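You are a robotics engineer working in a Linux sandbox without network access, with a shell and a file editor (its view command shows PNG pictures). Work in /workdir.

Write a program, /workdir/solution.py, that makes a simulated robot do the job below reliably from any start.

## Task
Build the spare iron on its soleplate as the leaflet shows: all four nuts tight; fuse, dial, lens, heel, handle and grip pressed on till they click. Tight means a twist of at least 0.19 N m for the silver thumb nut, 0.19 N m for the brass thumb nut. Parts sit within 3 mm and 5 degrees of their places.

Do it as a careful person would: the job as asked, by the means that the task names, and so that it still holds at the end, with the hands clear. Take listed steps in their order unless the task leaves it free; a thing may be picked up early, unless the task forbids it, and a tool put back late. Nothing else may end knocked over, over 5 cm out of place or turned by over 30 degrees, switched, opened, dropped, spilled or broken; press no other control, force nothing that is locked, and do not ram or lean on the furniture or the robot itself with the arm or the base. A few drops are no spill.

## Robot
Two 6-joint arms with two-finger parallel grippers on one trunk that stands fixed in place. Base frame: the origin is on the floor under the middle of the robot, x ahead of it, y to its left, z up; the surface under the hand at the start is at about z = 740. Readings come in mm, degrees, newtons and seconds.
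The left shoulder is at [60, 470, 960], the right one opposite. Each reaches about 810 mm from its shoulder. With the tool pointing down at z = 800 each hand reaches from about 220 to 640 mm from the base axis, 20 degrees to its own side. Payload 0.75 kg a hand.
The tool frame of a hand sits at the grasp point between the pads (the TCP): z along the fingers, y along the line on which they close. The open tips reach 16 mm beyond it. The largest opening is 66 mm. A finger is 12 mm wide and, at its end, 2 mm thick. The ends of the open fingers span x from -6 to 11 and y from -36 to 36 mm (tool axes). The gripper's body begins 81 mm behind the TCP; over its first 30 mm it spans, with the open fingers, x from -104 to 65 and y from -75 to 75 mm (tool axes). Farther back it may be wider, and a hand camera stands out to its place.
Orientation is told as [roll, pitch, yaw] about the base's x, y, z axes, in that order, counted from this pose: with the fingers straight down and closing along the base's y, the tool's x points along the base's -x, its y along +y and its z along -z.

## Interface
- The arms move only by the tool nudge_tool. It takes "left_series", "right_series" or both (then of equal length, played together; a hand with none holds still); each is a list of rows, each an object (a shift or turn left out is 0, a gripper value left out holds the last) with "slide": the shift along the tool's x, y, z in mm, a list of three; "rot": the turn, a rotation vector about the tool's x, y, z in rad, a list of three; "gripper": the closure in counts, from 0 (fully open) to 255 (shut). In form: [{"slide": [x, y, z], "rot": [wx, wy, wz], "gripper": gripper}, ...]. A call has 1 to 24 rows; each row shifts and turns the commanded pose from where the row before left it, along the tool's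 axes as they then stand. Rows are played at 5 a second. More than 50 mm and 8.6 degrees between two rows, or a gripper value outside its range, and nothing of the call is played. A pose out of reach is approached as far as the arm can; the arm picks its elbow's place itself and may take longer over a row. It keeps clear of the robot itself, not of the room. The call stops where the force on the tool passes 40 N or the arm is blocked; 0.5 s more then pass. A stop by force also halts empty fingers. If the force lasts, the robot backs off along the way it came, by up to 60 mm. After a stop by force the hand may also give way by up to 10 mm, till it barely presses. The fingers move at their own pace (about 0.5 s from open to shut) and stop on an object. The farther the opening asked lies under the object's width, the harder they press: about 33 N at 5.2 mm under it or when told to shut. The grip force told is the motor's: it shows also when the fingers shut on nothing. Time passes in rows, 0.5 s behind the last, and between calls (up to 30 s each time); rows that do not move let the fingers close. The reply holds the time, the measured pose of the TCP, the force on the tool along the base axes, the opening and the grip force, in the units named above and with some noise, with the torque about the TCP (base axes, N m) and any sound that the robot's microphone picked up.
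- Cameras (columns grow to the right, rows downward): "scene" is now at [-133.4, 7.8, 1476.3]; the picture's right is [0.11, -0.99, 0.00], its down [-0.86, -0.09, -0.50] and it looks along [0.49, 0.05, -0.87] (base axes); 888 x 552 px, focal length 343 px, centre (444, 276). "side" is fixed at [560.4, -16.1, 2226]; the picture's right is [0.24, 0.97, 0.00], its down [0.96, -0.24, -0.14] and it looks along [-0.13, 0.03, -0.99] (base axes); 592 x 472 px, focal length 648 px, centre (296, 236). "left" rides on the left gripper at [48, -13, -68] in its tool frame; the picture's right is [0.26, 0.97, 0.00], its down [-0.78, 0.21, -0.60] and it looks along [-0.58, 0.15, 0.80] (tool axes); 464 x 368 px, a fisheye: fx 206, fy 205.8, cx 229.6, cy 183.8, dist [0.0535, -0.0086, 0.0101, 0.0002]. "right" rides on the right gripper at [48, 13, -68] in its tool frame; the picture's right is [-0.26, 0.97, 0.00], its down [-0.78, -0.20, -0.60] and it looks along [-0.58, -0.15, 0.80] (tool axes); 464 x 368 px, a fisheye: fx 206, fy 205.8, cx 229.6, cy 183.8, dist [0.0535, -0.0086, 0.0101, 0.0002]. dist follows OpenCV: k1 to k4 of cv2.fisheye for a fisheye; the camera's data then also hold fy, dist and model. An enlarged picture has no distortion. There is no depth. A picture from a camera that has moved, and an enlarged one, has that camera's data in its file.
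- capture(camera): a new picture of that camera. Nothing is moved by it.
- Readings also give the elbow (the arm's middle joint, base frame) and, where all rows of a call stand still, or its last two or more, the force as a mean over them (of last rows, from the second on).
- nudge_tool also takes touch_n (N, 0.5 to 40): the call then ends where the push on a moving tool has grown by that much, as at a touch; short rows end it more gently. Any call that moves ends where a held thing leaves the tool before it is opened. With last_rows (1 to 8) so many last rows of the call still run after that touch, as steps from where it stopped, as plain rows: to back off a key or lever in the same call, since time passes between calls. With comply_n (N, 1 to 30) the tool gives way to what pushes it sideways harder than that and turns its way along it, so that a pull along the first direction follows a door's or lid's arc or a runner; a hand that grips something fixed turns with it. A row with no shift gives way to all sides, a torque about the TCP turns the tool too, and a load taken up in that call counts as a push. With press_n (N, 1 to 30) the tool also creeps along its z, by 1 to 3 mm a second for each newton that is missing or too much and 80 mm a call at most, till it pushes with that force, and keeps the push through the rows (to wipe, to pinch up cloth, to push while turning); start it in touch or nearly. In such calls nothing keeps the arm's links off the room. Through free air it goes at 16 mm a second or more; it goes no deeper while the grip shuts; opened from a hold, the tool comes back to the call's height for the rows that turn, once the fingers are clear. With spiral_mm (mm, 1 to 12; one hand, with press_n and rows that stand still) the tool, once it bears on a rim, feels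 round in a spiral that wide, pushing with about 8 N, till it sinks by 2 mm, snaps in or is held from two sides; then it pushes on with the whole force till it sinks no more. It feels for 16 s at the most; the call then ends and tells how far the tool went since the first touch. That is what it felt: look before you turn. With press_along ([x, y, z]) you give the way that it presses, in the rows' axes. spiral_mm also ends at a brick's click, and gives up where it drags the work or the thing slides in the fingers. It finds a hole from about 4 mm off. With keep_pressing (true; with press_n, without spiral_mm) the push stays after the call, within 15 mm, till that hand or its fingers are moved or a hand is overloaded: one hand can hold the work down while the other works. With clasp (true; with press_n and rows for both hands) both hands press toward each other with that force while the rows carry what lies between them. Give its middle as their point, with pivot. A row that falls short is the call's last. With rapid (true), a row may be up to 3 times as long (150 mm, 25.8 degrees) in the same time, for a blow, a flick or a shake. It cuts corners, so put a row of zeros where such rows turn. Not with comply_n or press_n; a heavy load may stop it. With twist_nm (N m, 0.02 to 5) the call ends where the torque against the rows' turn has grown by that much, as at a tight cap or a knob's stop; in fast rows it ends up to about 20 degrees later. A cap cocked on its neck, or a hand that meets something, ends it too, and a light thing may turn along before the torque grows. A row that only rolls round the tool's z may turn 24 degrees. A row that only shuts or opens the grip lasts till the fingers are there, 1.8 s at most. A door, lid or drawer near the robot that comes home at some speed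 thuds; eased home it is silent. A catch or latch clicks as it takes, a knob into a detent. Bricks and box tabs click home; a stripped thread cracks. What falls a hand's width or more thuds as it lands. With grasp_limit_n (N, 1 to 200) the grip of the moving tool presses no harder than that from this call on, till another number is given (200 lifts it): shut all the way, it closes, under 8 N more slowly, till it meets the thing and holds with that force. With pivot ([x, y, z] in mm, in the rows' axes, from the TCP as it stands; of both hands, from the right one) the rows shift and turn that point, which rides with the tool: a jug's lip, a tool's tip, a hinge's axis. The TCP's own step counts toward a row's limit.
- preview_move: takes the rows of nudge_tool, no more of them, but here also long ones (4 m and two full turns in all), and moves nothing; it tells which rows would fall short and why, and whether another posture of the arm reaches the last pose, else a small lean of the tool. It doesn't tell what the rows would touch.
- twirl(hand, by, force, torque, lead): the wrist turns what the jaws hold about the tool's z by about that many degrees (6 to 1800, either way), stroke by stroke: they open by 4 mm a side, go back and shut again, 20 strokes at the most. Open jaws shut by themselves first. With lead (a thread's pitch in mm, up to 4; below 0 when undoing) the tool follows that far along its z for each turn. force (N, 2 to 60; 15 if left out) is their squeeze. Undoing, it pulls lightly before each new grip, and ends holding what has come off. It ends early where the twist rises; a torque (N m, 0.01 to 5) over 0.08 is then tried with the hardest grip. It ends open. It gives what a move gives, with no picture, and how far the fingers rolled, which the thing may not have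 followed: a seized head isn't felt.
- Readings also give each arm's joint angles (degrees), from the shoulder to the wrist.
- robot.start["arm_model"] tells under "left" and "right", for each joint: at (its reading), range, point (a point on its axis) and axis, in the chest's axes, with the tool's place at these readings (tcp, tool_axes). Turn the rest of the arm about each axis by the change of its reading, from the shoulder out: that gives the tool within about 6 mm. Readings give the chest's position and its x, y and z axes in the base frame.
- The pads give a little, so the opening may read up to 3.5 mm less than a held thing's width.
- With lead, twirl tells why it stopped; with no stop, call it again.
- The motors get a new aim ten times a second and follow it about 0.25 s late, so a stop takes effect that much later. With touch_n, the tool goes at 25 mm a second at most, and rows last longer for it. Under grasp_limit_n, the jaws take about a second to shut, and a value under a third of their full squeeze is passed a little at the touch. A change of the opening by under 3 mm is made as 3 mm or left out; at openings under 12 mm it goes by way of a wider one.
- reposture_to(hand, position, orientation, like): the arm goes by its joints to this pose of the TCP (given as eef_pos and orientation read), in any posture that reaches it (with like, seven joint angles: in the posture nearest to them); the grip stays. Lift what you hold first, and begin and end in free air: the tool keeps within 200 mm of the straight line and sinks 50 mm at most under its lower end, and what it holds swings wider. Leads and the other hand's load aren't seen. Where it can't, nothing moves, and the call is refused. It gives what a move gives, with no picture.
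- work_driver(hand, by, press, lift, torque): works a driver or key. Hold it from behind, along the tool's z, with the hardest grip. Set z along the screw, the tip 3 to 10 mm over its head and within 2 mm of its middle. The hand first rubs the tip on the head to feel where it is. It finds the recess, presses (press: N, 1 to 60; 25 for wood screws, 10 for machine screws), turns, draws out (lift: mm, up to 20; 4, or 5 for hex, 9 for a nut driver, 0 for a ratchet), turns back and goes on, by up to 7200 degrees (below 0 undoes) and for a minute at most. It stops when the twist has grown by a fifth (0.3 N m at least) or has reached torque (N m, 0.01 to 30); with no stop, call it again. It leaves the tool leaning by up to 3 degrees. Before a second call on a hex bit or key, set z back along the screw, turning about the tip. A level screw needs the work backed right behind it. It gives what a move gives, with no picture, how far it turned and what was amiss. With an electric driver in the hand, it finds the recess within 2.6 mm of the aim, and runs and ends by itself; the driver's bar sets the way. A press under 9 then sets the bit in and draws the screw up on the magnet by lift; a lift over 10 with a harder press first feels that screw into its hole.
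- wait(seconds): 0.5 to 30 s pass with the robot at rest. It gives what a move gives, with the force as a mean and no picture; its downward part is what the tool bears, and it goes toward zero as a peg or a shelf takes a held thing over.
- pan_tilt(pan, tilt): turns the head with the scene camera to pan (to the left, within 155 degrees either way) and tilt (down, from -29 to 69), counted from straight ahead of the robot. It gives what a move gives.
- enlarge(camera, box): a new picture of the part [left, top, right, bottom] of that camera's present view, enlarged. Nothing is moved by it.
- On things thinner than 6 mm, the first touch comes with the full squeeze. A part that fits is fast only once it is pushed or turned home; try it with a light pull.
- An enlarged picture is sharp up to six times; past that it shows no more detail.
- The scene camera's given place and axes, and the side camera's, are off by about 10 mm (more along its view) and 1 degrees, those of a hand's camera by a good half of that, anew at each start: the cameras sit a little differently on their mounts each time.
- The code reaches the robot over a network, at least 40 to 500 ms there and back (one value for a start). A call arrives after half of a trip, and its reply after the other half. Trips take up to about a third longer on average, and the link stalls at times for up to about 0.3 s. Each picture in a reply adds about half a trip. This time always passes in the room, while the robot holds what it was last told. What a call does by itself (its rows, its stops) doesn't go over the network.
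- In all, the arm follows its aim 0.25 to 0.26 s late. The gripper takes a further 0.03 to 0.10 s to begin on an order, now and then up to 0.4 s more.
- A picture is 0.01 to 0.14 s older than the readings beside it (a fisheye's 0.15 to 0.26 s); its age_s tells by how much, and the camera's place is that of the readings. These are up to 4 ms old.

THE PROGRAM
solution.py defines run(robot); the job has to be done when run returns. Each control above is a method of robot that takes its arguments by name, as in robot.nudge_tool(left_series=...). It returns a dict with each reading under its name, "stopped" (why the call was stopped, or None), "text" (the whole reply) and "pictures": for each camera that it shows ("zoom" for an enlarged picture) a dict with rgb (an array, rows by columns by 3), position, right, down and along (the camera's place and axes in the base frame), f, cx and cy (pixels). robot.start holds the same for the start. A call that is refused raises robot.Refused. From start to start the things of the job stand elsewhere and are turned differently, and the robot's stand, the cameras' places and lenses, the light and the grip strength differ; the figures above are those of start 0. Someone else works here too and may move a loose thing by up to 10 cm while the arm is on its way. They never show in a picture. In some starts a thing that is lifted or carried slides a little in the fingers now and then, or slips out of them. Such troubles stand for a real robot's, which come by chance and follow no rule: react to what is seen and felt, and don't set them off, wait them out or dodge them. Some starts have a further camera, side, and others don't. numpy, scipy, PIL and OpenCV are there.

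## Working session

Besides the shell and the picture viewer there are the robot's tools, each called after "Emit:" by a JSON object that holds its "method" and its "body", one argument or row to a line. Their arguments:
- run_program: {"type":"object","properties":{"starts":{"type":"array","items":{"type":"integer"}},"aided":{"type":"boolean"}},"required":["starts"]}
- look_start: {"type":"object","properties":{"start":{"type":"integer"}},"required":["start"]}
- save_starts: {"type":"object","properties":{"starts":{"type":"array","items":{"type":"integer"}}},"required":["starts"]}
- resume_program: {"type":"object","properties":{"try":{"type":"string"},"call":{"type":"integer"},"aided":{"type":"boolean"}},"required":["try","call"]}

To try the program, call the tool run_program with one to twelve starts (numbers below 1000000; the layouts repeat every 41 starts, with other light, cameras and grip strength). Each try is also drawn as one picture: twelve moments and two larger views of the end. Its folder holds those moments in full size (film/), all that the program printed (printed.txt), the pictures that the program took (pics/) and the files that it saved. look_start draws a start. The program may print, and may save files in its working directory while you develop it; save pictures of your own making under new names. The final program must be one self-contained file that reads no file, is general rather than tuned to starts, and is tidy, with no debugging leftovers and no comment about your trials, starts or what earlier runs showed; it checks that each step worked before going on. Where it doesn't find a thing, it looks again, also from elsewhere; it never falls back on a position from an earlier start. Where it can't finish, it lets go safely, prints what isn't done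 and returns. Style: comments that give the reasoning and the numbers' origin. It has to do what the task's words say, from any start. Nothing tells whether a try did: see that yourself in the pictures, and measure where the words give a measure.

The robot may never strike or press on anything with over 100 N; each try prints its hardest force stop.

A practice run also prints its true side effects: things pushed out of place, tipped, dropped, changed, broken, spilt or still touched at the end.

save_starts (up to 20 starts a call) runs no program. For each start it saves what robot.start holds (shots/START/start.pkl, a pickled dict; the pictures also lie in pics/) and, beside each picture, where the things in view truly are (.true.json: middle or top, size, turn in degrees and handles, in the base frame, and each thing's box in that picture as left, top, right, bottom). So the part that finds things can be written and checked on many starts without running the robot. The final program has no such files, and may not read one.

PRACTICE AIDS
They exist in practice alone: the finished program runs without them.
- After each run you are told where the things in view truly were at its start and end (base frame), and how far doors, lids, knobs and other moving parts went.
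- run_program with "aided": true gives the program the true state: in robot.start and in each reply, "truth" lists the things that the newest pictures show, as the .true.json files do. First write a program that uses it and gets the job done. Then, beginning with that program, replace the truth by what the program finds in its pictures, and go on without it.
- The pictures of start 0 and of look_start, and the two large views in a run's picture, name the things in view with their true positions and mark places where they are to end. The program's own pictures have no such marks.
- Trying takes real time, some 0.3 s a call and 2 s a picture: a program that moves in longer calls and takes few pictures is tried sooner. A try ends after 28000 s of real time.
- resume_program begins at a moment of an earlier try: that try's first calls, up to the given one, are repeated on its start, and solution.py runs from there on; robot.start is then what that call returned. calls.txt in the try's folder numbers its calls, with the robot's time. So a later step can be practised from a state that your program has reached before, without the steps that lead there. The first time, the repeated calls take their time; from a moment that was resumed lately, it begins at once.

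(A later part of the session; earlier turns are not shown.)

```bash
cd /workdir; ls -la runs/004_start0 runs/004_start0/*/; cat runs/004_start0/calls.txt; head -c 5000 runs/004_start0/printed.txt
```

```text
runs/004_start0:
total 968
drwxr-xr-x 4 agent agent   4096 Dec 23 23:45 .
drwxr-xr-x 4 agent agent   4096 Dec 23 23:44 ..
-rw-r--r-- 1 agent agent    199 Jan  1  1970 calls.txt
drwxr-xr-x 2 agent agent   4096 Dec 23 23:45 film
-rw-r--r-- 1 agent agent 952033 Jan  1  1970 film.png
drwxr-xr-x 2 agent agent   4096 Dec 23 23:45 pics
-rw-r--r-- 1 agent agent   9232 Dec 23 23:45 printed.txt
-rw-r--r-- 1 agent agent   1248 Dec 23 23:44 solution.py

runs/004_start0/film/:
total 3024
drwxr-xr-x 2 agent agent   4096 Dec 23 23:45 .
drwxr-xr-x 4 agent agent   4096 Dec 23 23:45 ..
-rw-r--r-- 1 agent agent 265082 Jan  1  1970 00_0s.png
-rw-r--r-- 1 agent agent 265082 Jan  1  1970 01_0s.png
-rw-r--r-- 1 agent agent 255653 Jan  1  1970 02_3s.png
-rw-r--r-- 1 agent agent 255653 Jan  1  1970 03_3s.png
-rw-r--r-- 1 agent agent 255653 Jan  1  1970 04_3s.png
-rw-r--r-- 1 agent agent 255653 Jan  1  1970 05_3s.png
-rw-r--r-- 1 agent agent 252367 Jan  1  1970 06_4s.png
-rw-r--r-- 1 agent agent 252367 Jan  1  1970 07_4s.png
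-rw-r--r-- 1 agent agent 252367 Jan  1  1970 08_4s.png
-rw-r--r-- 1 agent agent 252367 Jan  1  1970 09_4s.png
-rw-r--r-- 1 agent agent 252659 Jan  1  1970 10_4s.png
-rw-r--r-- 1 agent agent 252659 Jan  1  1970 11_4s.png

runs/004_start0/pics/:
total 6884
drwxr-xr-x 2 agent agent   4096 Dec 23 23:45 .
drwxr-xr-x 4 agent agent   4096 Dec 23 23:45 ..
-rw-r--r-- 1 agent agent    271 Jan  1  1970 000_left.json
-rw-r--r-- 1 agent agent 240801 Jan  1  1970 000_left.png
-rw-r--r-- 1 agent agent    273 Jan  1  1970 000_right.json
-rw-r--r-- 1 agent agent 254954 Jan  1  1970 000_right.png
-rw-r--r-- 1 agent agent    195 Jan  1  1970 000_scene.json
-rw-r--r-- 1 agent agent 575108 Jan  1  1970 000_scene.png
-rw-r--r-- 1 agent agent    192 Jan  1  1970 000_side.json
-rw-r--r-- 1 agent agent 406266 Jan  1  1970 000_side.png
-rw-r--r-- 1 agent agent    192 Jan  1  1970 003_scene.json
-rw-r--r-- 1 agent agent 557465 Jan  1  1970 003_scene.png
-rw-r--r-- 1 agent agent    193 Jan  1  1970 004_zoom.json
-rw-r--r-- 1 agent agent 599650 Jan  1  1970 004_zoom.png
-rw-r--r-- 1 agent agent    193 Jan  1  1970 005_zoom.json
-rw-r--r-- 1 agent agent 593017 Jan  1  1970 005_zoom.png
-rw-r--r-- 1 agent agent    192 Jan  1  1970 006_zoom.json
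-rw-r--r-- 1 agent agent 535005 Jan  1  1970 006_zoom.png
-rw-r--r-- 1 agent agent    193 Jan  1  1970 007_zoom.json
-rw-r--r-- 1 agent agent 591487 Jan  1  1970 007_zoom.png
-rw-r--r-- 1 agent agent    192 Jan  1  1970 008_zoom.json
-rw-r--r-- 1 agent agent 528963 Jan  1  1970 008_zoom.png
-rw-r--r-- 1 agent agent    194 Jan  1  1970 009_zoom.json
-rw-r--r-- 1 agent agent 474916 Jan  1  1970 009_zoom.png
-rw-r--r-- 1 agent agent    192 Jan  1  1970 010_zoom.json
-rw-r--r-- 1 agent agent 530724 Jan  1  1970 010_zoom.png
-rw-r--r-- 1 agent agent    190 Jan  1  1970 011_zoom.json
-rw-r--r-- 1 agent agent 511911 Jan  1  1970 011_zoom.png
-rw-r--r-- 1 agent agent    192 Jan  1  1970 012_scene.json
-rw-r--r-- 1 agent agent 554992 Jan  1  1970 012_scene.png
1 2.0 s nudge_tool
2 3.2 s pan_tilt
3 3.3 s capture
4 3.3 s enlarge
5 3.4 s enlarge
6 3.5 s enlarge
7 3.6 s enlarge
8 3.7 s enlarge
9 3.7 s enlarge
10 3.8 s enlarge
11 3.9 s enlarge
12 4.0 s capture
dict_keys(['stopped', 'text', 'clock', 'left_eef_pos', 'left_orientation', 'left_force', 'left_torque', 'left_width', 'left_finger_force', 'left_joint angles', 'left_elbow', 'right_eef_pos', 'right_orientation', 'right_force', 'right_torque', 'right_width', 'right_finger_force', 'right_joint angles', 'right_elbow', 'chest position', 'chest axes', 'head pan, tilt', 'truth', 'pictures', 'arm_model'])
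['Refused', '__class__', '__delattr__', '__dict__', '__dir__', '__doc__', '__eq__', '__firstlineno__', '__format__', '__ge__', '__getattr__', '__getattribute__', '__getstate__', '__gt__', '__hash__', '__init__', '__init_subclass__', '__le__', '__lt__', '__module__', '__ne__', '__new__', '__reduce__', '__reduce_ex__', '__repr__', '__setattr__', '__sizeof__', '__static_attributes__', '__str__', '__subclasshook__', '__weakref__', '_answer', '_n', 'start']
clock: 2.0
left_eef_pos: [270.6, 380.3, 1045.4]
left_orientation: [0.2, 0.5, -0.1]
left_force: [6.3, -2.9, 2.9]
left_torque: [-0.09, -0.26, -0.02]
left_width: 65.9
left_finger_force: 0.0
left_joint angles: [23.0, -24.3, 0.0, 116.8, 0.1, 88.0, 22.8]
left_elbow: [-4.0, 496.9, 1258.0]
right_eef_pos: [254.3, -426.1, 1090.6]
right_orientation: [0.3, 0.1, 0.3]
right_force: [6.9, 1.3, 3.5]
right_torque: [0.04, -0.3, -0.03]
right_width: 65.9
right_finger_force: 0.1
right_joint angles: [12.4, -29.9, 0.0, 112.1, 0.3, 97.9, 12.2]
right_elbow: [-35.0, -490.9, 1250.0]
left joints allow a turn about the tool's z of: [190.0, -150.0]
right joints allow a turn about the tool's z of: [160.0, -180.0]
chest position: [-0.1, -0.1, 960.0]
chest axes: [[1.0, 0.0, 0.0], [0.0, 1.0, 0.0], [0.0, 0.0, 1.0]]
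head pan, tilt: [6.1, 60.2]
dict_keys(['stopped', 'text', 'clock', 'left_eef_pos', 'left_orientation', 'left_force', 'left_torque', 'left_width', 'left_finger_force', 'left_joint angles', 'left_elbow', 'right_eef_pos', 'right_orientation', 'right_force', 'right_torque', 'right_width', 'right_finger_force', 'right_joint angles', 'right_elbow', "left joints allow a turn about the tool's z of", "right joints allow a turn about the tool's z of", 'chest position', 'chest axes', 'head pan, tilt', 'truth', 'pictures']) dict_keys([])
clock: 3.2
left_eef_pos: [269.8, 382.5, 1044.8]
left_orientation: [0.2, 0.5, 0.0]
left_force: [5.6, -4.3, 2.0]
left_torque: [-0.05, -0.25, 0.05]
left_width: 65.9
left_finger_force: 0.1
left_joint angles: [22.6, -24.5, 0.0, 117.0, 0.1, 88.1, 22.6]
left_elbow: [-4.9, 497.0, 1258.0]
right_eef_pos: [253.2, -427.6, 1090.3]
right_orientation: [0.3, 0.3, 0.2]
right_force: [5.4, -0.3, 2.3]
right_torque: [0.11, -0.24, 0.01]
right_width: 65.9
right_finger_force: 0.0
right_joint angles: [12.1, -30.0, 0.0, 112.3, 0.3, 98.1, 11.9]
right_elbow: [-36.0, -490.9, 1250.0]
chest position: [-0.1, -0.1, 960.0]
chest axes: [[1.0, 0.0, 0.0], [0.0, 1.0, 0.0], [0.0, 0.0, 1.0]]
head pan, tilt: [0.1, 42.0] dict_keys([])
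[447.39648571 241.38317802]
3.94 times; it has an f, cx and cy of its own {'position': array([-1.1210e+02,  1.0000e-01,  1.5033e+03]), 'right': array([ 8.e-04, -1.e+00,  0.e+00]), 'down': array([-6.689e-01, -6.000e-04, -7.434e-01]), 'along': array([ 7.434e-01,  6.000e-04, -6.689e-01]), 'f': 1351.4, 'cx': 432.2, 'cy': 414.0, 'age_s': 0.035, 'rgb': (552, 888, 3)}
9.20 times; it has an f, cx and cy of its own {'position': array([-1.1210e+02,  1.0000e-01,  1.5033e+03]), 'right': array([ 8.e-04, -1.e+00,  0.e+00]), 'down': array([-6.689e-01, -6.000e-04, -7.434e-01]), 'along': array([ 7.434e-01,  6.000e-04, -6.689e-01]), 'f': 3153.3, 'cx': 784.4, 'cy': 782.0, 'age_s': 0.038, 'rgb': (552, 888, 3)}
9.20 times; it has an f, cx and cy of its own {'position': array([-1.1210e+02,  1.0000e-01,  1.5033e+03]), 'right': array([ 8.e-04, -1.e+00,  0.e+00]), 'down': array([-6.689e-01, -6.000e-04, -7.434e-01]), 'along': array([ 7.434e-01,  6.000e-04, -6.689e-01]), 'f': 3153.3, 'cx': 48.4, 'cy': 782.0, 'age_s': 0.028, 'rgb': (552, 888, 3)}
9.20 times; it has an f, cx and cy of its own {'position': array([-1.1210e+02,  1.0000e-01,  1.5033e+03]), 'right': array([ 8.e-04, -1.e+00,  0.e+00]), 'down': array([-6.689e-01, -6.000e-04, -7.434e-01]), 'along': array([ 7.434e-01,  6.000e-04, -6.689e-01]), 'f': 3153.3, 'cx': 784.4, 'cy': 368.0, 'age_s': 0.042, 'rgb': (552, 888, 3)}
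9.20 times; it has an f, cx and cy of its own {'position': array([-1.1210e+02,  1.0000e-01,  1.5033e+03]), 'right': array([ 8.e-04, -1.e+00,  0.e+00]), 'down': array([-6.689e-01, -6.000e-04, -7.434e-01]), 'along': array([ 7.434e-01,  6.000e-04, -6.689e-01]), 'f': 3153.3, 'cx': 48.4, 'cy': 368.0, 'age_s': 0.022, 'rgb': (552, 888, 3)}
[{'name': 'brown heating element', 'centre': [402.0, 399.0, 758.0], 'size': [137.0, 56.0, 4.0], 'yaw': -90.0, 'tilt': 0, 'foot_top_z': [756.0, 760.0]}, {'name': 'white insulating plate', 'centre': [490.0, 399.0, 758.0], 'size': [137.0, 56.0, 4.0], 'yaw': -90.0, 'tilt': 0, 'foot_top_z': [756.0, 760.0]}, {'name': 'black pressure plate', 'centre': [616.0, 468.0, 758.0], 'size': [137.0, 56.0, 14.0], 'yaw': -13
```

View /workdir/runs/004_start0/film.png

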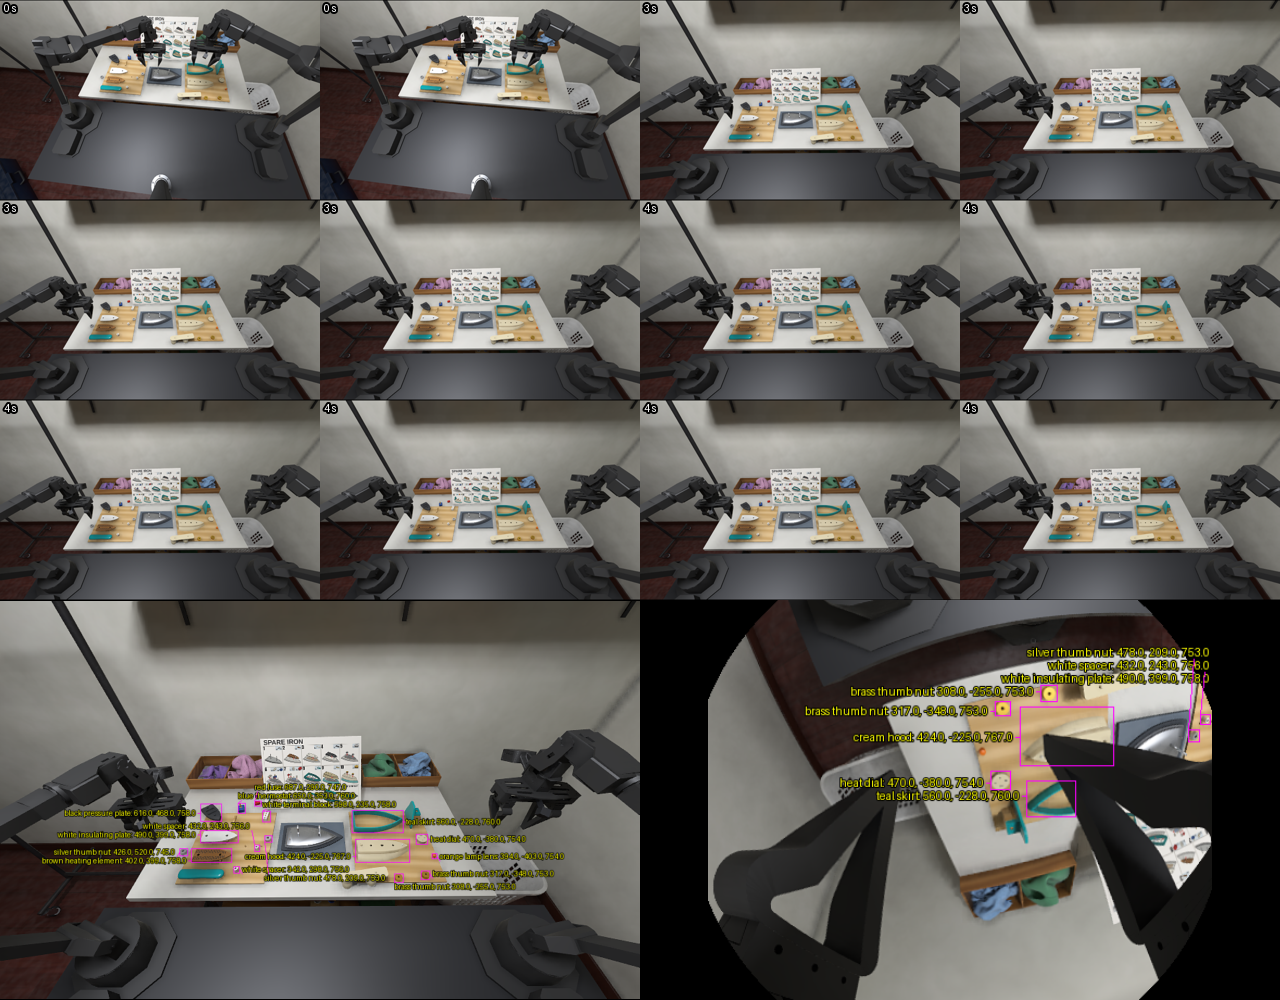

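View /workdir/runs/004_start0/pics/004_zoom.png

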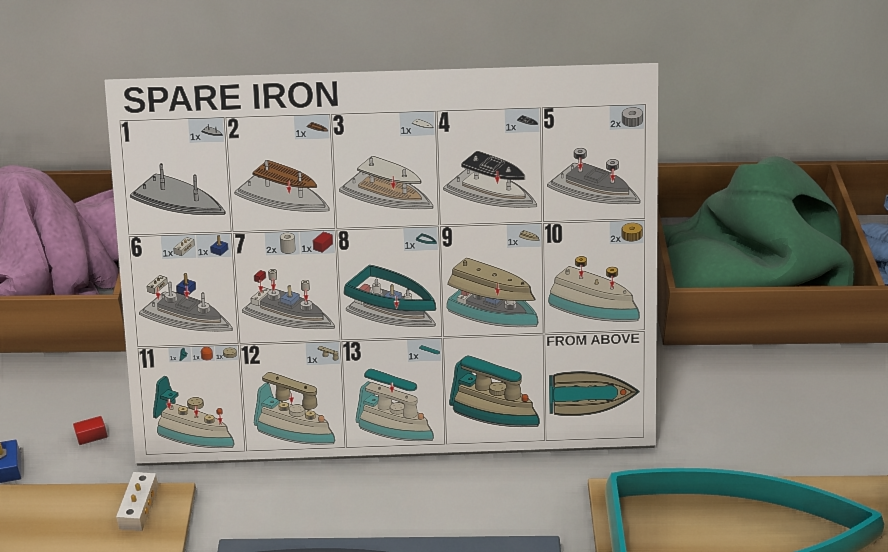

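View /workdir/runs/004_start0/pics/005_zoom.png

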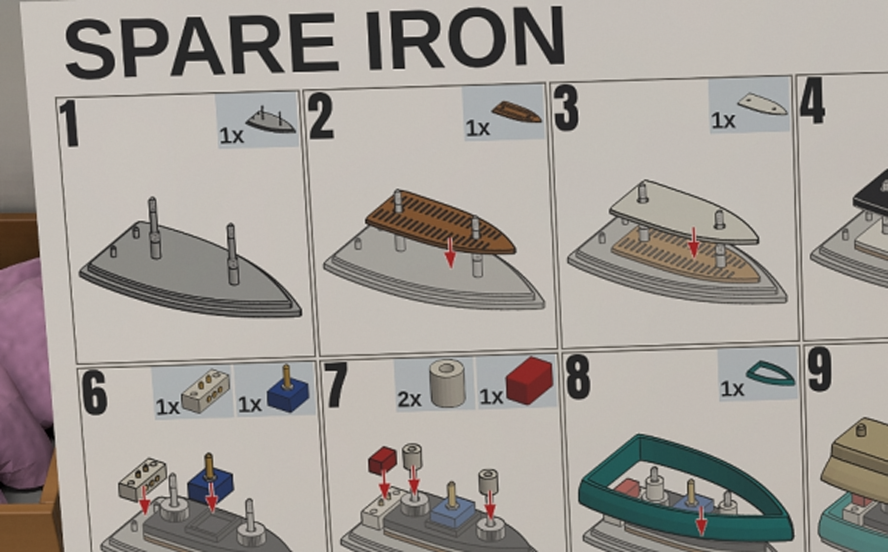

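View /workdir/runs/004_start0/pics/009_zoom.png

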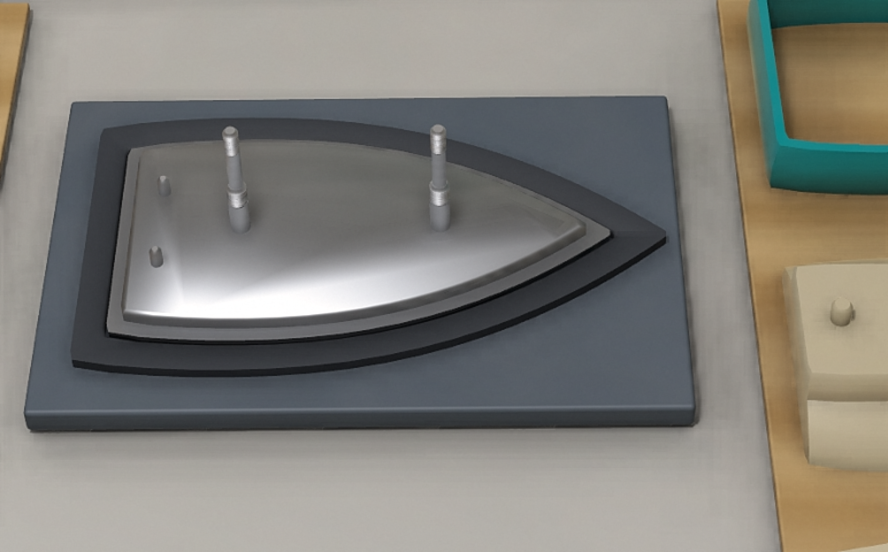

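View /workdir/runs/004_start0/pics/010_zoom.png

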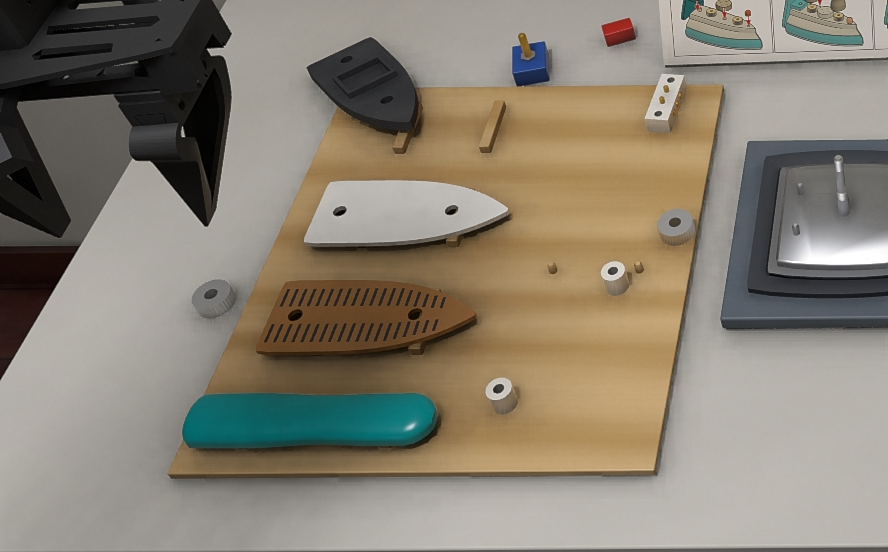

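View /workdir/runs/004_start0/pics/011_zoom.png

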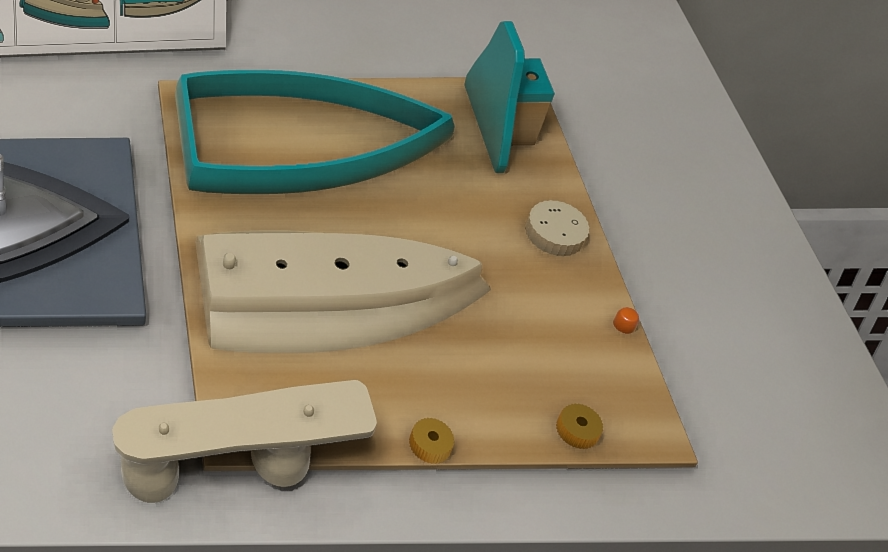

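View /workdir/runs/004_start0/pics/006_zoom.png

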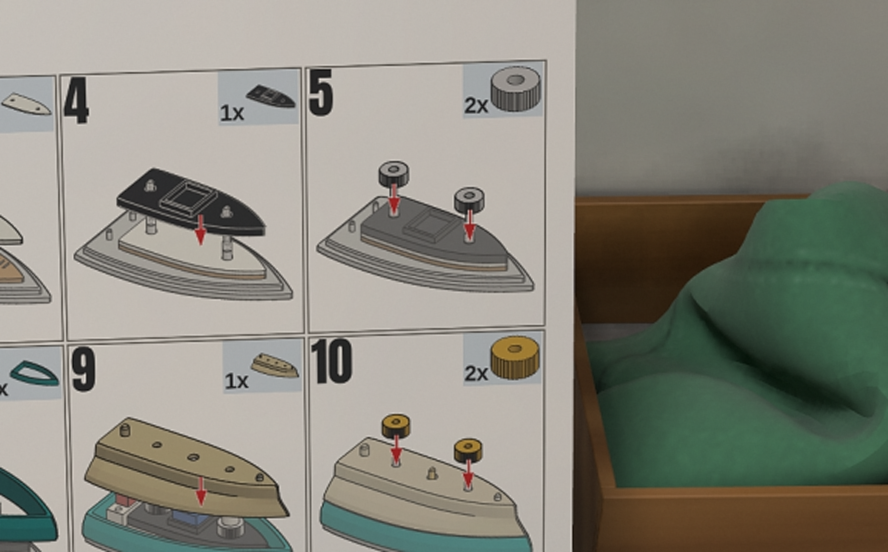

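View /workdir/runs/004_start0/pics/007_zoom.png

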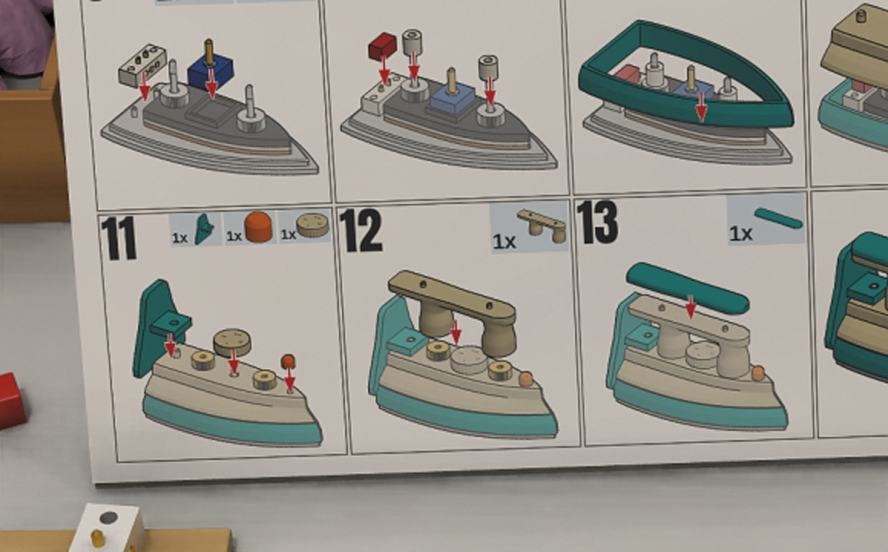

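View /workdir/runs/004_start0/pics/008_zoom.png

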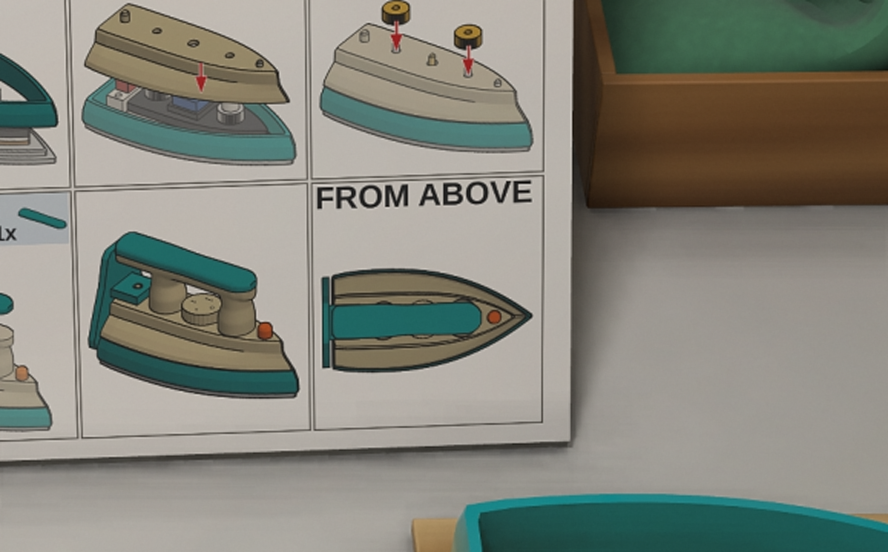

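```bash
cd /workdir; python3 -c "
import json,glob,collections
import numpy as np
D=collections.defaultdict(list)
for i in range(40):
    seen={}
    for f in glob.glob(f'shots/{i}/pics/*.true.json'):
        for t in json.load(open(f))['things']:
            seen[(t['name'],tuple(t['centre']))]=t
    for (n,c),t in seen.items(): D[n].append((i,t))
for n,L in D.items():
    C=np.array([t['centre'] for i,t in L])
    print(n,len(L),set(tuple(t['size']) for i,t in L),'x',C[:,0].min(),C[:,0].max(),'y',C[:,1].min(),C[:,1].max(),'z',C[:,2].min(),C[:,2].max(),'keys',set(k for i,t in L for k in t))
    print('   tilt',sorted(collections.Counter(t['tilt'] for i,t in L).items()))
    print('   yaw',sorted(int(t['yaw']) for i,t in L))
    print('   foot',sorted(collections.Counter(t['foot_top_z'][0] for i,t in L).items()))
"
```

```text
brown heating element 40 {(137.0, 56.0, 4.0)} x 383.0 502.0 y 249.0 505.0 z 758.0 758.0 keys {'tilt', 'centre', 'size', 'yaw', 'box', 'foot_top_z', 'name'}
   tilt [(0, 40)]
   yaw [-92, -90, -90, -90, -90, -90, -90, -90, -90, -90, -90, -90, -90, -90, -90, -90, -90, -90, -90, -90, -90, -90, -90, -90, -90, -90, -90, -90, -90, -90, -90, -90, -90, -90, -90, -90, -89, -89, -87, -84]
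   foot [(756.0, 40)]
white insulating plate 40 {(137.0, 56.0, 4.0)} x 471.0 590.0 y 249.0 512.0 z 758.0 758.0 keys {'tilt', 'centre', 'size', 'yaw', 'box', 'foot_top_z', 'name'}
   tilt [(0, 40)]
   yaw [-92, -90, -90, -90, -90, -90, -90, -90, -90, -90, -90, -90, -90, -90, -90, -90, -90, -90, -90, -90, -90, -90, -90, -90, -90, -90, -90, -90, -90, -90, -90, -90, -90, -90, -90, -90, -89, -89, -87, -84]
   foot [(756.0, 40)]
black pressure plate 40 {(137.0, 56.0, 14.0)} x 532.0 725.0 y 288.0 586.0 z 747.0 763.0 keys {'tilt', 'centre', 'size', 'yaw', 'box', 'foot_top_z', 'name'}
   tilt [(0, 8), (4, 2), (5, 4), (6, 7), (7, 6), (8, 3), (9, 1), (10, 1), (11, 2), (12, 1), (14, 1), (16, 1), (17, 1), (19, 2)]
   yaw [-167, -150, -137, -130, -102, -99, -79, -75, -72, -66, -57, -45, -41, -41, -20, 1, 7, 42, 60, 80, 83, 84, 89, 92, 92, 97, 99, 99, 104, 109, 111, 114, 116, 121, 130, 131, 144, 145, 172, 174]
   foot [(734.0, 1), (736.0, 1), (737.0, 3), (738.0, 2), (739.0, 5), (740.0, 16), (741.0, 1), (742.0, 2), (743.0, 1), (744.0, 1), (746.0, 1), (747.0, 1), (748.0, 2), (756.0, 3)]
white spacer 80 {(16.0, 16.0, 17.0)} x 271.0 558.0 y 33.0 559.0 z 747.0 756.0 keys {'tilt', 'centre', 'size', 'yaw', 'box', 'foot_top_z', 'name'}
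   tilt [(0, 65), (90, 15)]
   yaw [-179, -179, -177, -176, -175, -169, -163, -155, -138, -136, -132, -125, -124, -123, -122, -118, -118, -116, -113, -111, -111, -100, -98, -95, -90, -90, -89, -88, -84, -81, -60, -59, -55, -39, -39, -37, -33, -29, -10, -3, -1, 0, 1, 2, 3, 4, 4, 5, 13, 25, 26, 30, 45, 47, 51, 53, 54, 65, 75, 79, 88, 89, 91, 100, 101, 103, 104, 114, 122, 146, 150, 151, 154, 154, 156, 169, 170, 174, 176, 177]
   foot [(737.0, 15), (740.0, 9), (748.0, 56)]
blue thermostat 40 {(26.0, 32.0, 41.0)} x 491.0 759.0 y 166.0 516.0 z 760.0 768.0 keys {'tilt', 'centre', 'size', 'yaw', 'box', 'foot_top_z', 'name'}
   tilt [(0, 37), (17, 2), (30, 1)]
   yaw [-178, -177, -153, -150, -107, -94, -90, -89, -86, -84, -77, -73, -72, -71, -65, -36, -30, -12, -3, 0, 2, 13, 24, 30, 35, 36, 52, 67, 78, 81, 86, 101, 104, 108, 113, 125, 136, 139, 166, 170]
   foot [(739.0, 1), (740.0, 17), (748.0, 22)]
white terminal block 40 {(18.0, 48.0, 20.0)} x 516.0 657.0 y 65.0 353.0 z 749.0 758.0 keys {'tilt', 'centre', 'size', 'yaw', 'box', 'foot_top_z', 'name'}
   tilt [(0, 38), (90, 2)]
   yaw [-172, -112, -96, -94, -92, -90, -90, -90, -90, -90, -90, -90, -90, -87, -84, -81, -67, -64, -52, -42, -30, -13, -7, -3, -2, 1, 9, 20, 23, 44, 59, 90, 94, 97, 125, 131, 133, 133, 134, 137]
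   foot [(740.0, 2), (748.0, 38)]
teal skirt 40 {(204.0, 106.0, 25.0)} x 557.0 683.0 y -385.0 -125.0 z 760.0 761.0 keys {'tilt', 'centre', 'size', 'yaw', 'box', 'foot_top_z', 'name'}
   tilt [(0, 39), (5, 1)]
   yaw [-177, -91, -90, -90, -90, -90, -90, -90, -90, -90, -90, -90, -90, -90, -90, -90, -90, -90, -90, -90, -90, -90, -90, -90, -90, -90, -90, -90, -90, -90, -90, -90, -90, -89, -5, 1, 6, 88, 89, 178]
   foot [(740.0, 1), (748.0, 39)]
cream hood 40 {(196.0, 99.0, 38.0)} x 421.0 524.0 y -382.0 -123.0 z 767.0 767.0 keys {'tilt', 'centre', 'size', 'yaw', 'box', 'foot_top_z', 'name'}
   tilt [(0, 40)]
   yaw [-91, -90, -90, -90, -90, -90, -90, -90, -90, -90, -90, -90, -90, -90, -90, -90, -90, -90, -90, -90, -90, -90, -90, -90, -90, -90, -90, -90, -90, -90, -90, -90, -90, -90, -90, -90, -90, -90, -90, 95]
   foot [(748.0, 40)]
silver thumb nut 80 {(25.0, 25.0, 11.0)} x 273.0 542.0 y 94.0 627.0 z 745.0 753.0 keys {'tilt', 'centre', 'size', 'yaw', 'box', 'foot_top_z', 'name'}
   tilt [(0, 67), (24, 1), (25, 1), (26, 1), (27, 1), (28, 1), (29, 1), (31, 1), (34, 1), (36, 1), (39, 1), (40, 3)]
   yaw [-179, -177, -176, -169, -168, -168, -167, -158, -154, -150, -146, -142, -137, -123, -121, -118, -111, -108, -103, -102, -101, -101, -94, -90, -90, -90, -90, -90, -89, -87, -76, -72, -71, -70, -69, -65, -58, -57, -54, -47, -45, -45, -25, -8, -6, 0, 3, 11, 16, 21, 37, 37, 38, 45, 47, 52, 55, 60, 67, 76, 77, 77, 78, 81, 95, 115, 118, 125, 126, 136, 141, 151, 160, 162, 167, 169, 171, 175, 178, 179]
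   foot [(737.0, 5), (738.0, 3), (739.0, 3), (740.0, 13), (748.0, 56)]
red fuse 40 {(14.0, 24.0, 14.0)} x 508.0 747.0 y 180.0 524.0 z 747.0 755.0 keys {'tilt', 'centre', 'size', 'yaw', 'box', 'foot_top_z', 'name'}
   tilt [(0, 34), (18, 1), (24, 1), (28, 1), (32, 1), (90, 2)]
   yaw [-178, -177, -159, -158, -148, -144, -132, -126, -125, -123, -120, -116, -109, -91, -90, -87, -74, -71, -23, -5, 6, 23, 37, 41, 47, 58, 70, 77, 83, 90, 96, 105, 112, 122, 127, 129, 158, 158, 162, 173]
   foot [(740.0, 19), (748.0, 21)]
brass thumb nut 80 {(25.0, 25.0, 11.0)} x 286.0 579.0 y -544.0 -227.0 z 750.0 753.0 keys {'tilt', 'centre', 'size', 'yaw', 'box', 'foot_top_z', 'name'}
   tilt [(0, 61), (24, 1), (25, 4), (26, 3), (31, 2), (35, 1), (36, 1), (37, 4), (42, 1), (43, 2)]
   yaw [-179, -162, -150, -148, -142, -135, -134, -132, -116, -109, -107, -105, -102, -99, -92, -90, -90, -90, -90, -90, -90, -90, -90, -90, -90, -90, -90, -90, -90, -90, -90, -90, -90, -90, -90, -90, -90, -90, -90, -90, -90, -90, -90, -90, -90, -90, -90, -90, -90, -78, -71, -42, -33, -27, -25, -19, -14, -10, 26, 31, 61, 63, 68, 68, 74, 75, 80, 85, 104, 106, 106, 119, 127, 132, 136, 150, 165, 170, 174, 176]
   foot [(737.0, 7), (738.0, 7), (739.0, 2), (740.0, 3), (748.0, 61)]
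heat dial 40 {(40.0, 40.0, 12.0)} x 356.0 570.0 y -532.0 -260.0 z 752.0 754.0 keys {'tilt', 'centre', 'size', 'yaw', 'box', 'foot_top_z', 'name'}
   tilt [(0, 36), (17, 1), (18, 1), (19, 1), (21, 1)]
   yaw [-163, -129, -114, -102, -95, -92, -91, -90, -90, -90, -90, -90, -90, -90, -90, -90, -90, -90, -90, -90, -90, -90, -23, -16, -1, 10, 34, 38, 39, 64, 76, 82, 97, 111, 135, 135, 145, 162, 168, 176]
   foot [(737.0, 1), (738.0, 2), (739.0, 1), (748.0, 36)]
orange lamp lens 40 {(14.0, 14.0, 13.0)} x 351.0 600.0 y -551.0 -269.0 z 746.0 754.0 keys {'tilt', 'centre', 'size', 'yaw', 'box', 'foot_top_z', 'name'}
   tilt [(0, 32), (90, 4), (94, 1), (130, 1), (180, 2)]
   yaw [-180, -167, -159, -152, -152, -143, -136, -134, -134, -124, -111, -87, -87, -87, -87, -75, -72, -67, -54, -50, -36, -7, -6, 12, 28, 32, 44, 48, 68, 68, 73, 93, 110, 119, 132, 132, 153, 174, 176, 177]
   foot [(735.0, 1), (737.0, 1), (738.0, 4), (740.0, 5), (748.0, 29)]
```

```bash
cd /workdir; cat > truth.py <<'EOF'
import json,glob,collections
import numpy as np
def things(i):
    seen={}
    for f in glob.glob(f'/workdir/shots/{i}/pics/*.true.json'):
        for t in json.load(open(f))['things']:
            seen[(t['name'],tuple(t['centre']))]=t
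    return list(seen.values())
EOF
python3 -c "
from truth import *
for i in range(40):
    T=things(i); g=lambda n:[t for t in T if n in t['name']][0]
    e,w,s,h=[np.array(g(n)['centre'][:2]) for n in ('element','insul','skirt','hood')]
    j=e+[100,-375]
    far=sorted([(round(min(np.hypot(t['centre'][0]-60,t['centre'][1]-sy) for sy in (470,-470))),t['name'].split()[-1]) for t in T])[-3:]
    print(i,e,w-e,s-e,h-e,'jig~',j,'L %.0f R %.0f'%(np.hypot(j[0]-60,j[1]-470),np.hypot(j[0]-60,j[1]+470)),far)
"; python3 -c "
from PIL import Image
ims=[Image.open(f'shots/{i}/pics/000_side.png') for i in range(1,7)]
W=Image.new('RGB',(1776,944))
for k,im in enumerate(ims): W.paste(im,((k%3)*592,(k//3)*472))
W.save('pics/m0.png')"
```

```text
0 [402. 399.] [88.  0.] [ 158. -627.] [  22. -624.] jig~ [502.  24.] L 628 R 663 [(587, 'block'), (601, 'thermostat'), (652, 'fuse')]
1 [402. 449.] [88.  0.] [ 172. -607.] [  22. -624.] jig~ [502.  74.] L 593 R 701 [(534, 'thermostat'), (578, 'plate'), (601, 'skirt')]
2 [452. 349.] [88.  0.] [ 158. -627.] [  22. -624.] jig~ [552. -26.] L 699 R 663 [(583, 'skirt'), (651, 'block'), (671, 'plate')]
3 [394. 400.] [88.  0.] [ 166. -628.] [  30. -625.] jig~ [494.  25.] L 622 R 658 [(555, 'skirt'), (558, 'block'), (614, 'thermostat')]
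4 [429. 504.] [88.  2.] [ 254. -650.] [  49. -646.] jig~ [529. 129.] L 580 R 761 [(552, 'thermostat'), (635, 'plate'), (702, 'skirt')]
5 [402. 399.] [88.  0.] [ 158. -627.] [  22. -624.] jig~ [502.  24.] L 628 R 663 [(555, 'skirt'), (562, 'block'), (631, 'fuse')]
6 [402. 449.] [88.  0.] [ 191. -658.] [  22. -624.] jig~ [502.  74.] L 593 R 701 [(572, 'plate'), (591, 'fuse'), (593, 'skirt')]
7 [389. 505.] [88.  6.] [ 168. -630.] [  32. -628.] jig~ [489. 130.] L 547 R 738 [(523, 'block'), (575, 'thermostat'), (605, 'skirt')]
8 [402. 299.] [88.  0.] [ 158. -627.] [  22. -624.] jig~ [502. -76.] L 702 R 592 [(567, 'thermostat'), (615, 'block'), (625, 'plate')]
9 [452. 349.] [88.  0.] [ 158. -627.] [  22. -624.] jig~ [552. -26.] L 699 R 663 [(617, 'block'), (655, 'fuse'), (666, 'thermostat')]
10 [452. 348.] [88.  0.] [ 158. -626.] [  22. -623.] jig~ [552. -27.] L 699 R 662 [(583, 'skirt'), (591, 'block'), (659, 'thermostat')]
11 [452. 249.] [88.  0.] [ 154. -634.] [  18. -631.] jig~ [ 552. -126.] L 773 R 600 [(655, 'block'), (662, 'plate'), (711, 'thermostat')]
12 [402. 398.] [88.  0.] [ 158. -626.] [  22. -623.] jig~ [502.  23.] L 629 R 662 [(565, 'block'), (567, 'thermostat'), (604, 'plate')]
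13 [402. 399.] [88. -1.] [ 158. -627.] [  22. -624.] jig~ [502.  24.] L 628 R 663 [(525, 'fuse'), (532, 'block'), (555, 'skirt')]
14 [452. 349.] [88.  0.] [ 158. -627.] [  22. -624.] jig~ [552. -26.] L 699 R 663 [(583, 'skirt'), (632, 'block'), (729, 'thermostat')]
15 [452. 449.] [88.  0.] [ 158. -627.] [  22. -624.] jig~ [552.  74.] L 632 R 733 [(623, 'skirt'), (651, 'thermostat'), (692, 'fuse')]
16 [402. 398.] [88.  0.] [ 158. -626.] [  22. -623.] jig~ [502.  23.] L 629 R 662 [(565, 'block'), (570, 'plate'), (609, 'thermostat')]
17 [402. 449.] [88.  0.] [ 158. -627.] [  22. -624.] jig~ [502.  74.] L 593 R 701 [(596, 'plate'), (600, 'fuse'), (610, 'thermostat')]
18 [452. 399.] [88. -1.] [ 158. -627.] [  22. -624.] jig~ [552.  24.] L 664 R 697 [(612, 'plate'), (620, 'thermostat'), (637, 'block')]
19 [402. 299.] [88.  0.] [ 158. -627.] [  22. -624.] jig~ [502. -76.] L 702 R 592 [(563, 'fuse'), (615, 'plate'), (652, 'block')]
20 [452. 399.] [88.  0.] [ 158. -627.] [  22. -624.] jig~ [552.  24.] L 664 R 697 [(601, 'skirt'), (611, 'block'), (644, 'plate')]
21 [434. 350.] [88. -3.] [ 176. -628.] [  40. -625.] jig~ [534. -25.] L 685 R 650 [(583, 'skirt'), (613, 'block'), (685, 'plate')]
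22 [452. 349.] [88.  0.] [ 143. -611.] [  22. -624.] jig~ [552. -26.] L 699 R 663 [(597, 'block'), (639, 'thermostat'), (654, 'fuse')]
23 [452. 399.] [88.  0.] [ 158. -627.] [  22. -624.] jig~ [552.  24.] L 664 R 697 [(627, 'block'), (649, 'fuse'), (687, 'thermostat')]
24 [452. 349.] [88.  0.] [ 158. -627.] [  22. -624.] jig~ [552. -26.] L 699 R 663 [(583, 'skirt'), (593, 'thermostat'), (669, 'block')]
25 [452. 348.] [88.  0.] [ 158. -626.] [  22. -623.] jig~ [552. -27.] L 699 R 662 [(629, 'fuse'), (653, 'block'), (672, 'plate')]
26 [452. 349.] [88.  0.] [ 142. -622.] [  22. -624.] jig~ [552. -26.] L 699 R 663 [(618, 'plate'), (660, 'block'), (671, 'thermostat')]
27 [402. 499.] [88.  0.] [ 198. -654.] [  22. -624.] jig~ [502. 124.] L 561 R 740 [(586, 'plate'), (614, 'thermostat'), (625, 'skirt')]
28 [452. 349.] [88.  0.] [ 158. -627.] [  22. -624.] jig~ [552. -26.] L 699 R 663 [(590, 'block'), (670, 'thermostat'), (692, 'fuse')]
29 [402. 349.] [88.  0.] [ 158. -627.] [  22. -624.] jig~ [502. -26.] L 664 R 626 [(561, 'plate'), (588, 'block'), (631, 'fuse')]
30 [395. 451.] [88.  2.] [ 167. -624.] [  31. -620.] jig~ [495.  76.] L 587 R 698 [(583, 'skirt'), (587, 'fuse'), (589, 'block')]
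31 [402. 399.] [88.  0.] [ 219. -651.] [  22. -624.] jig~ [502.  24.] L 628 R 663 [(554, 'block'), (577, 'fuse'), (602, 'skirt')]
32 [383. 503.] [88.  9.] [ 177. -631.] [  41. -628.] jig~ [483. 128.] L 544 R 732 [(522, 'block'), (552, 'plate'), (606, 'skirt')]
33 [452. 349.] [88.  0.] [ 158. -627.] [  22. -624.] jig~ [552. -26.] L 699 R 663 [(632, 'block'), (633, 'fuse'), (675, 'thermostat')]
34 [402. 399.] [88.  0.] [ 158. -627.] [  22. -624.] jig~ [502.  24.] L 628 R 663 [(555, 'skirt'), (623, 'fuse'), (627, 'thermostat')]
35 [502. 449.] [88.  0.] [ 158. -627.] [  22. -624.] jig~ [602.  74.] L 671 R 768 [(613, 'thermostat'), (624, 'block'), (667, 'skirt')]
36 [402. 349.] [88.  0.] [ 158. -627.] [  22. -624.] jig~ [502. -26.] L 664 R 626 [(552, 'block'), (583, 'thermostat'), (586, 'fuse')]
37 [452. 348.] [87.  0.] [ 158. -626.] [  22. -623.] jig~ [552. -27.] L 699 R 662 [(594, 'thermostat'), (671, 'block'), (705, 'fuse')]
38 [393. 291.] [88.  0.] [ 202. -659.] [  31. -616.] jig~ [493. -84.] L 703 R 580 [(548, 'fuse'), (578, 'block'), (628, 'thermostat')]
39 [452. 349.] [88.  0.] [ 158. -627.] [  22. -624.] jig~ [552. -26.] L 699 R 663 [(583, 'skirt'), (660, 'block'), (677, 'fuse')]
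```

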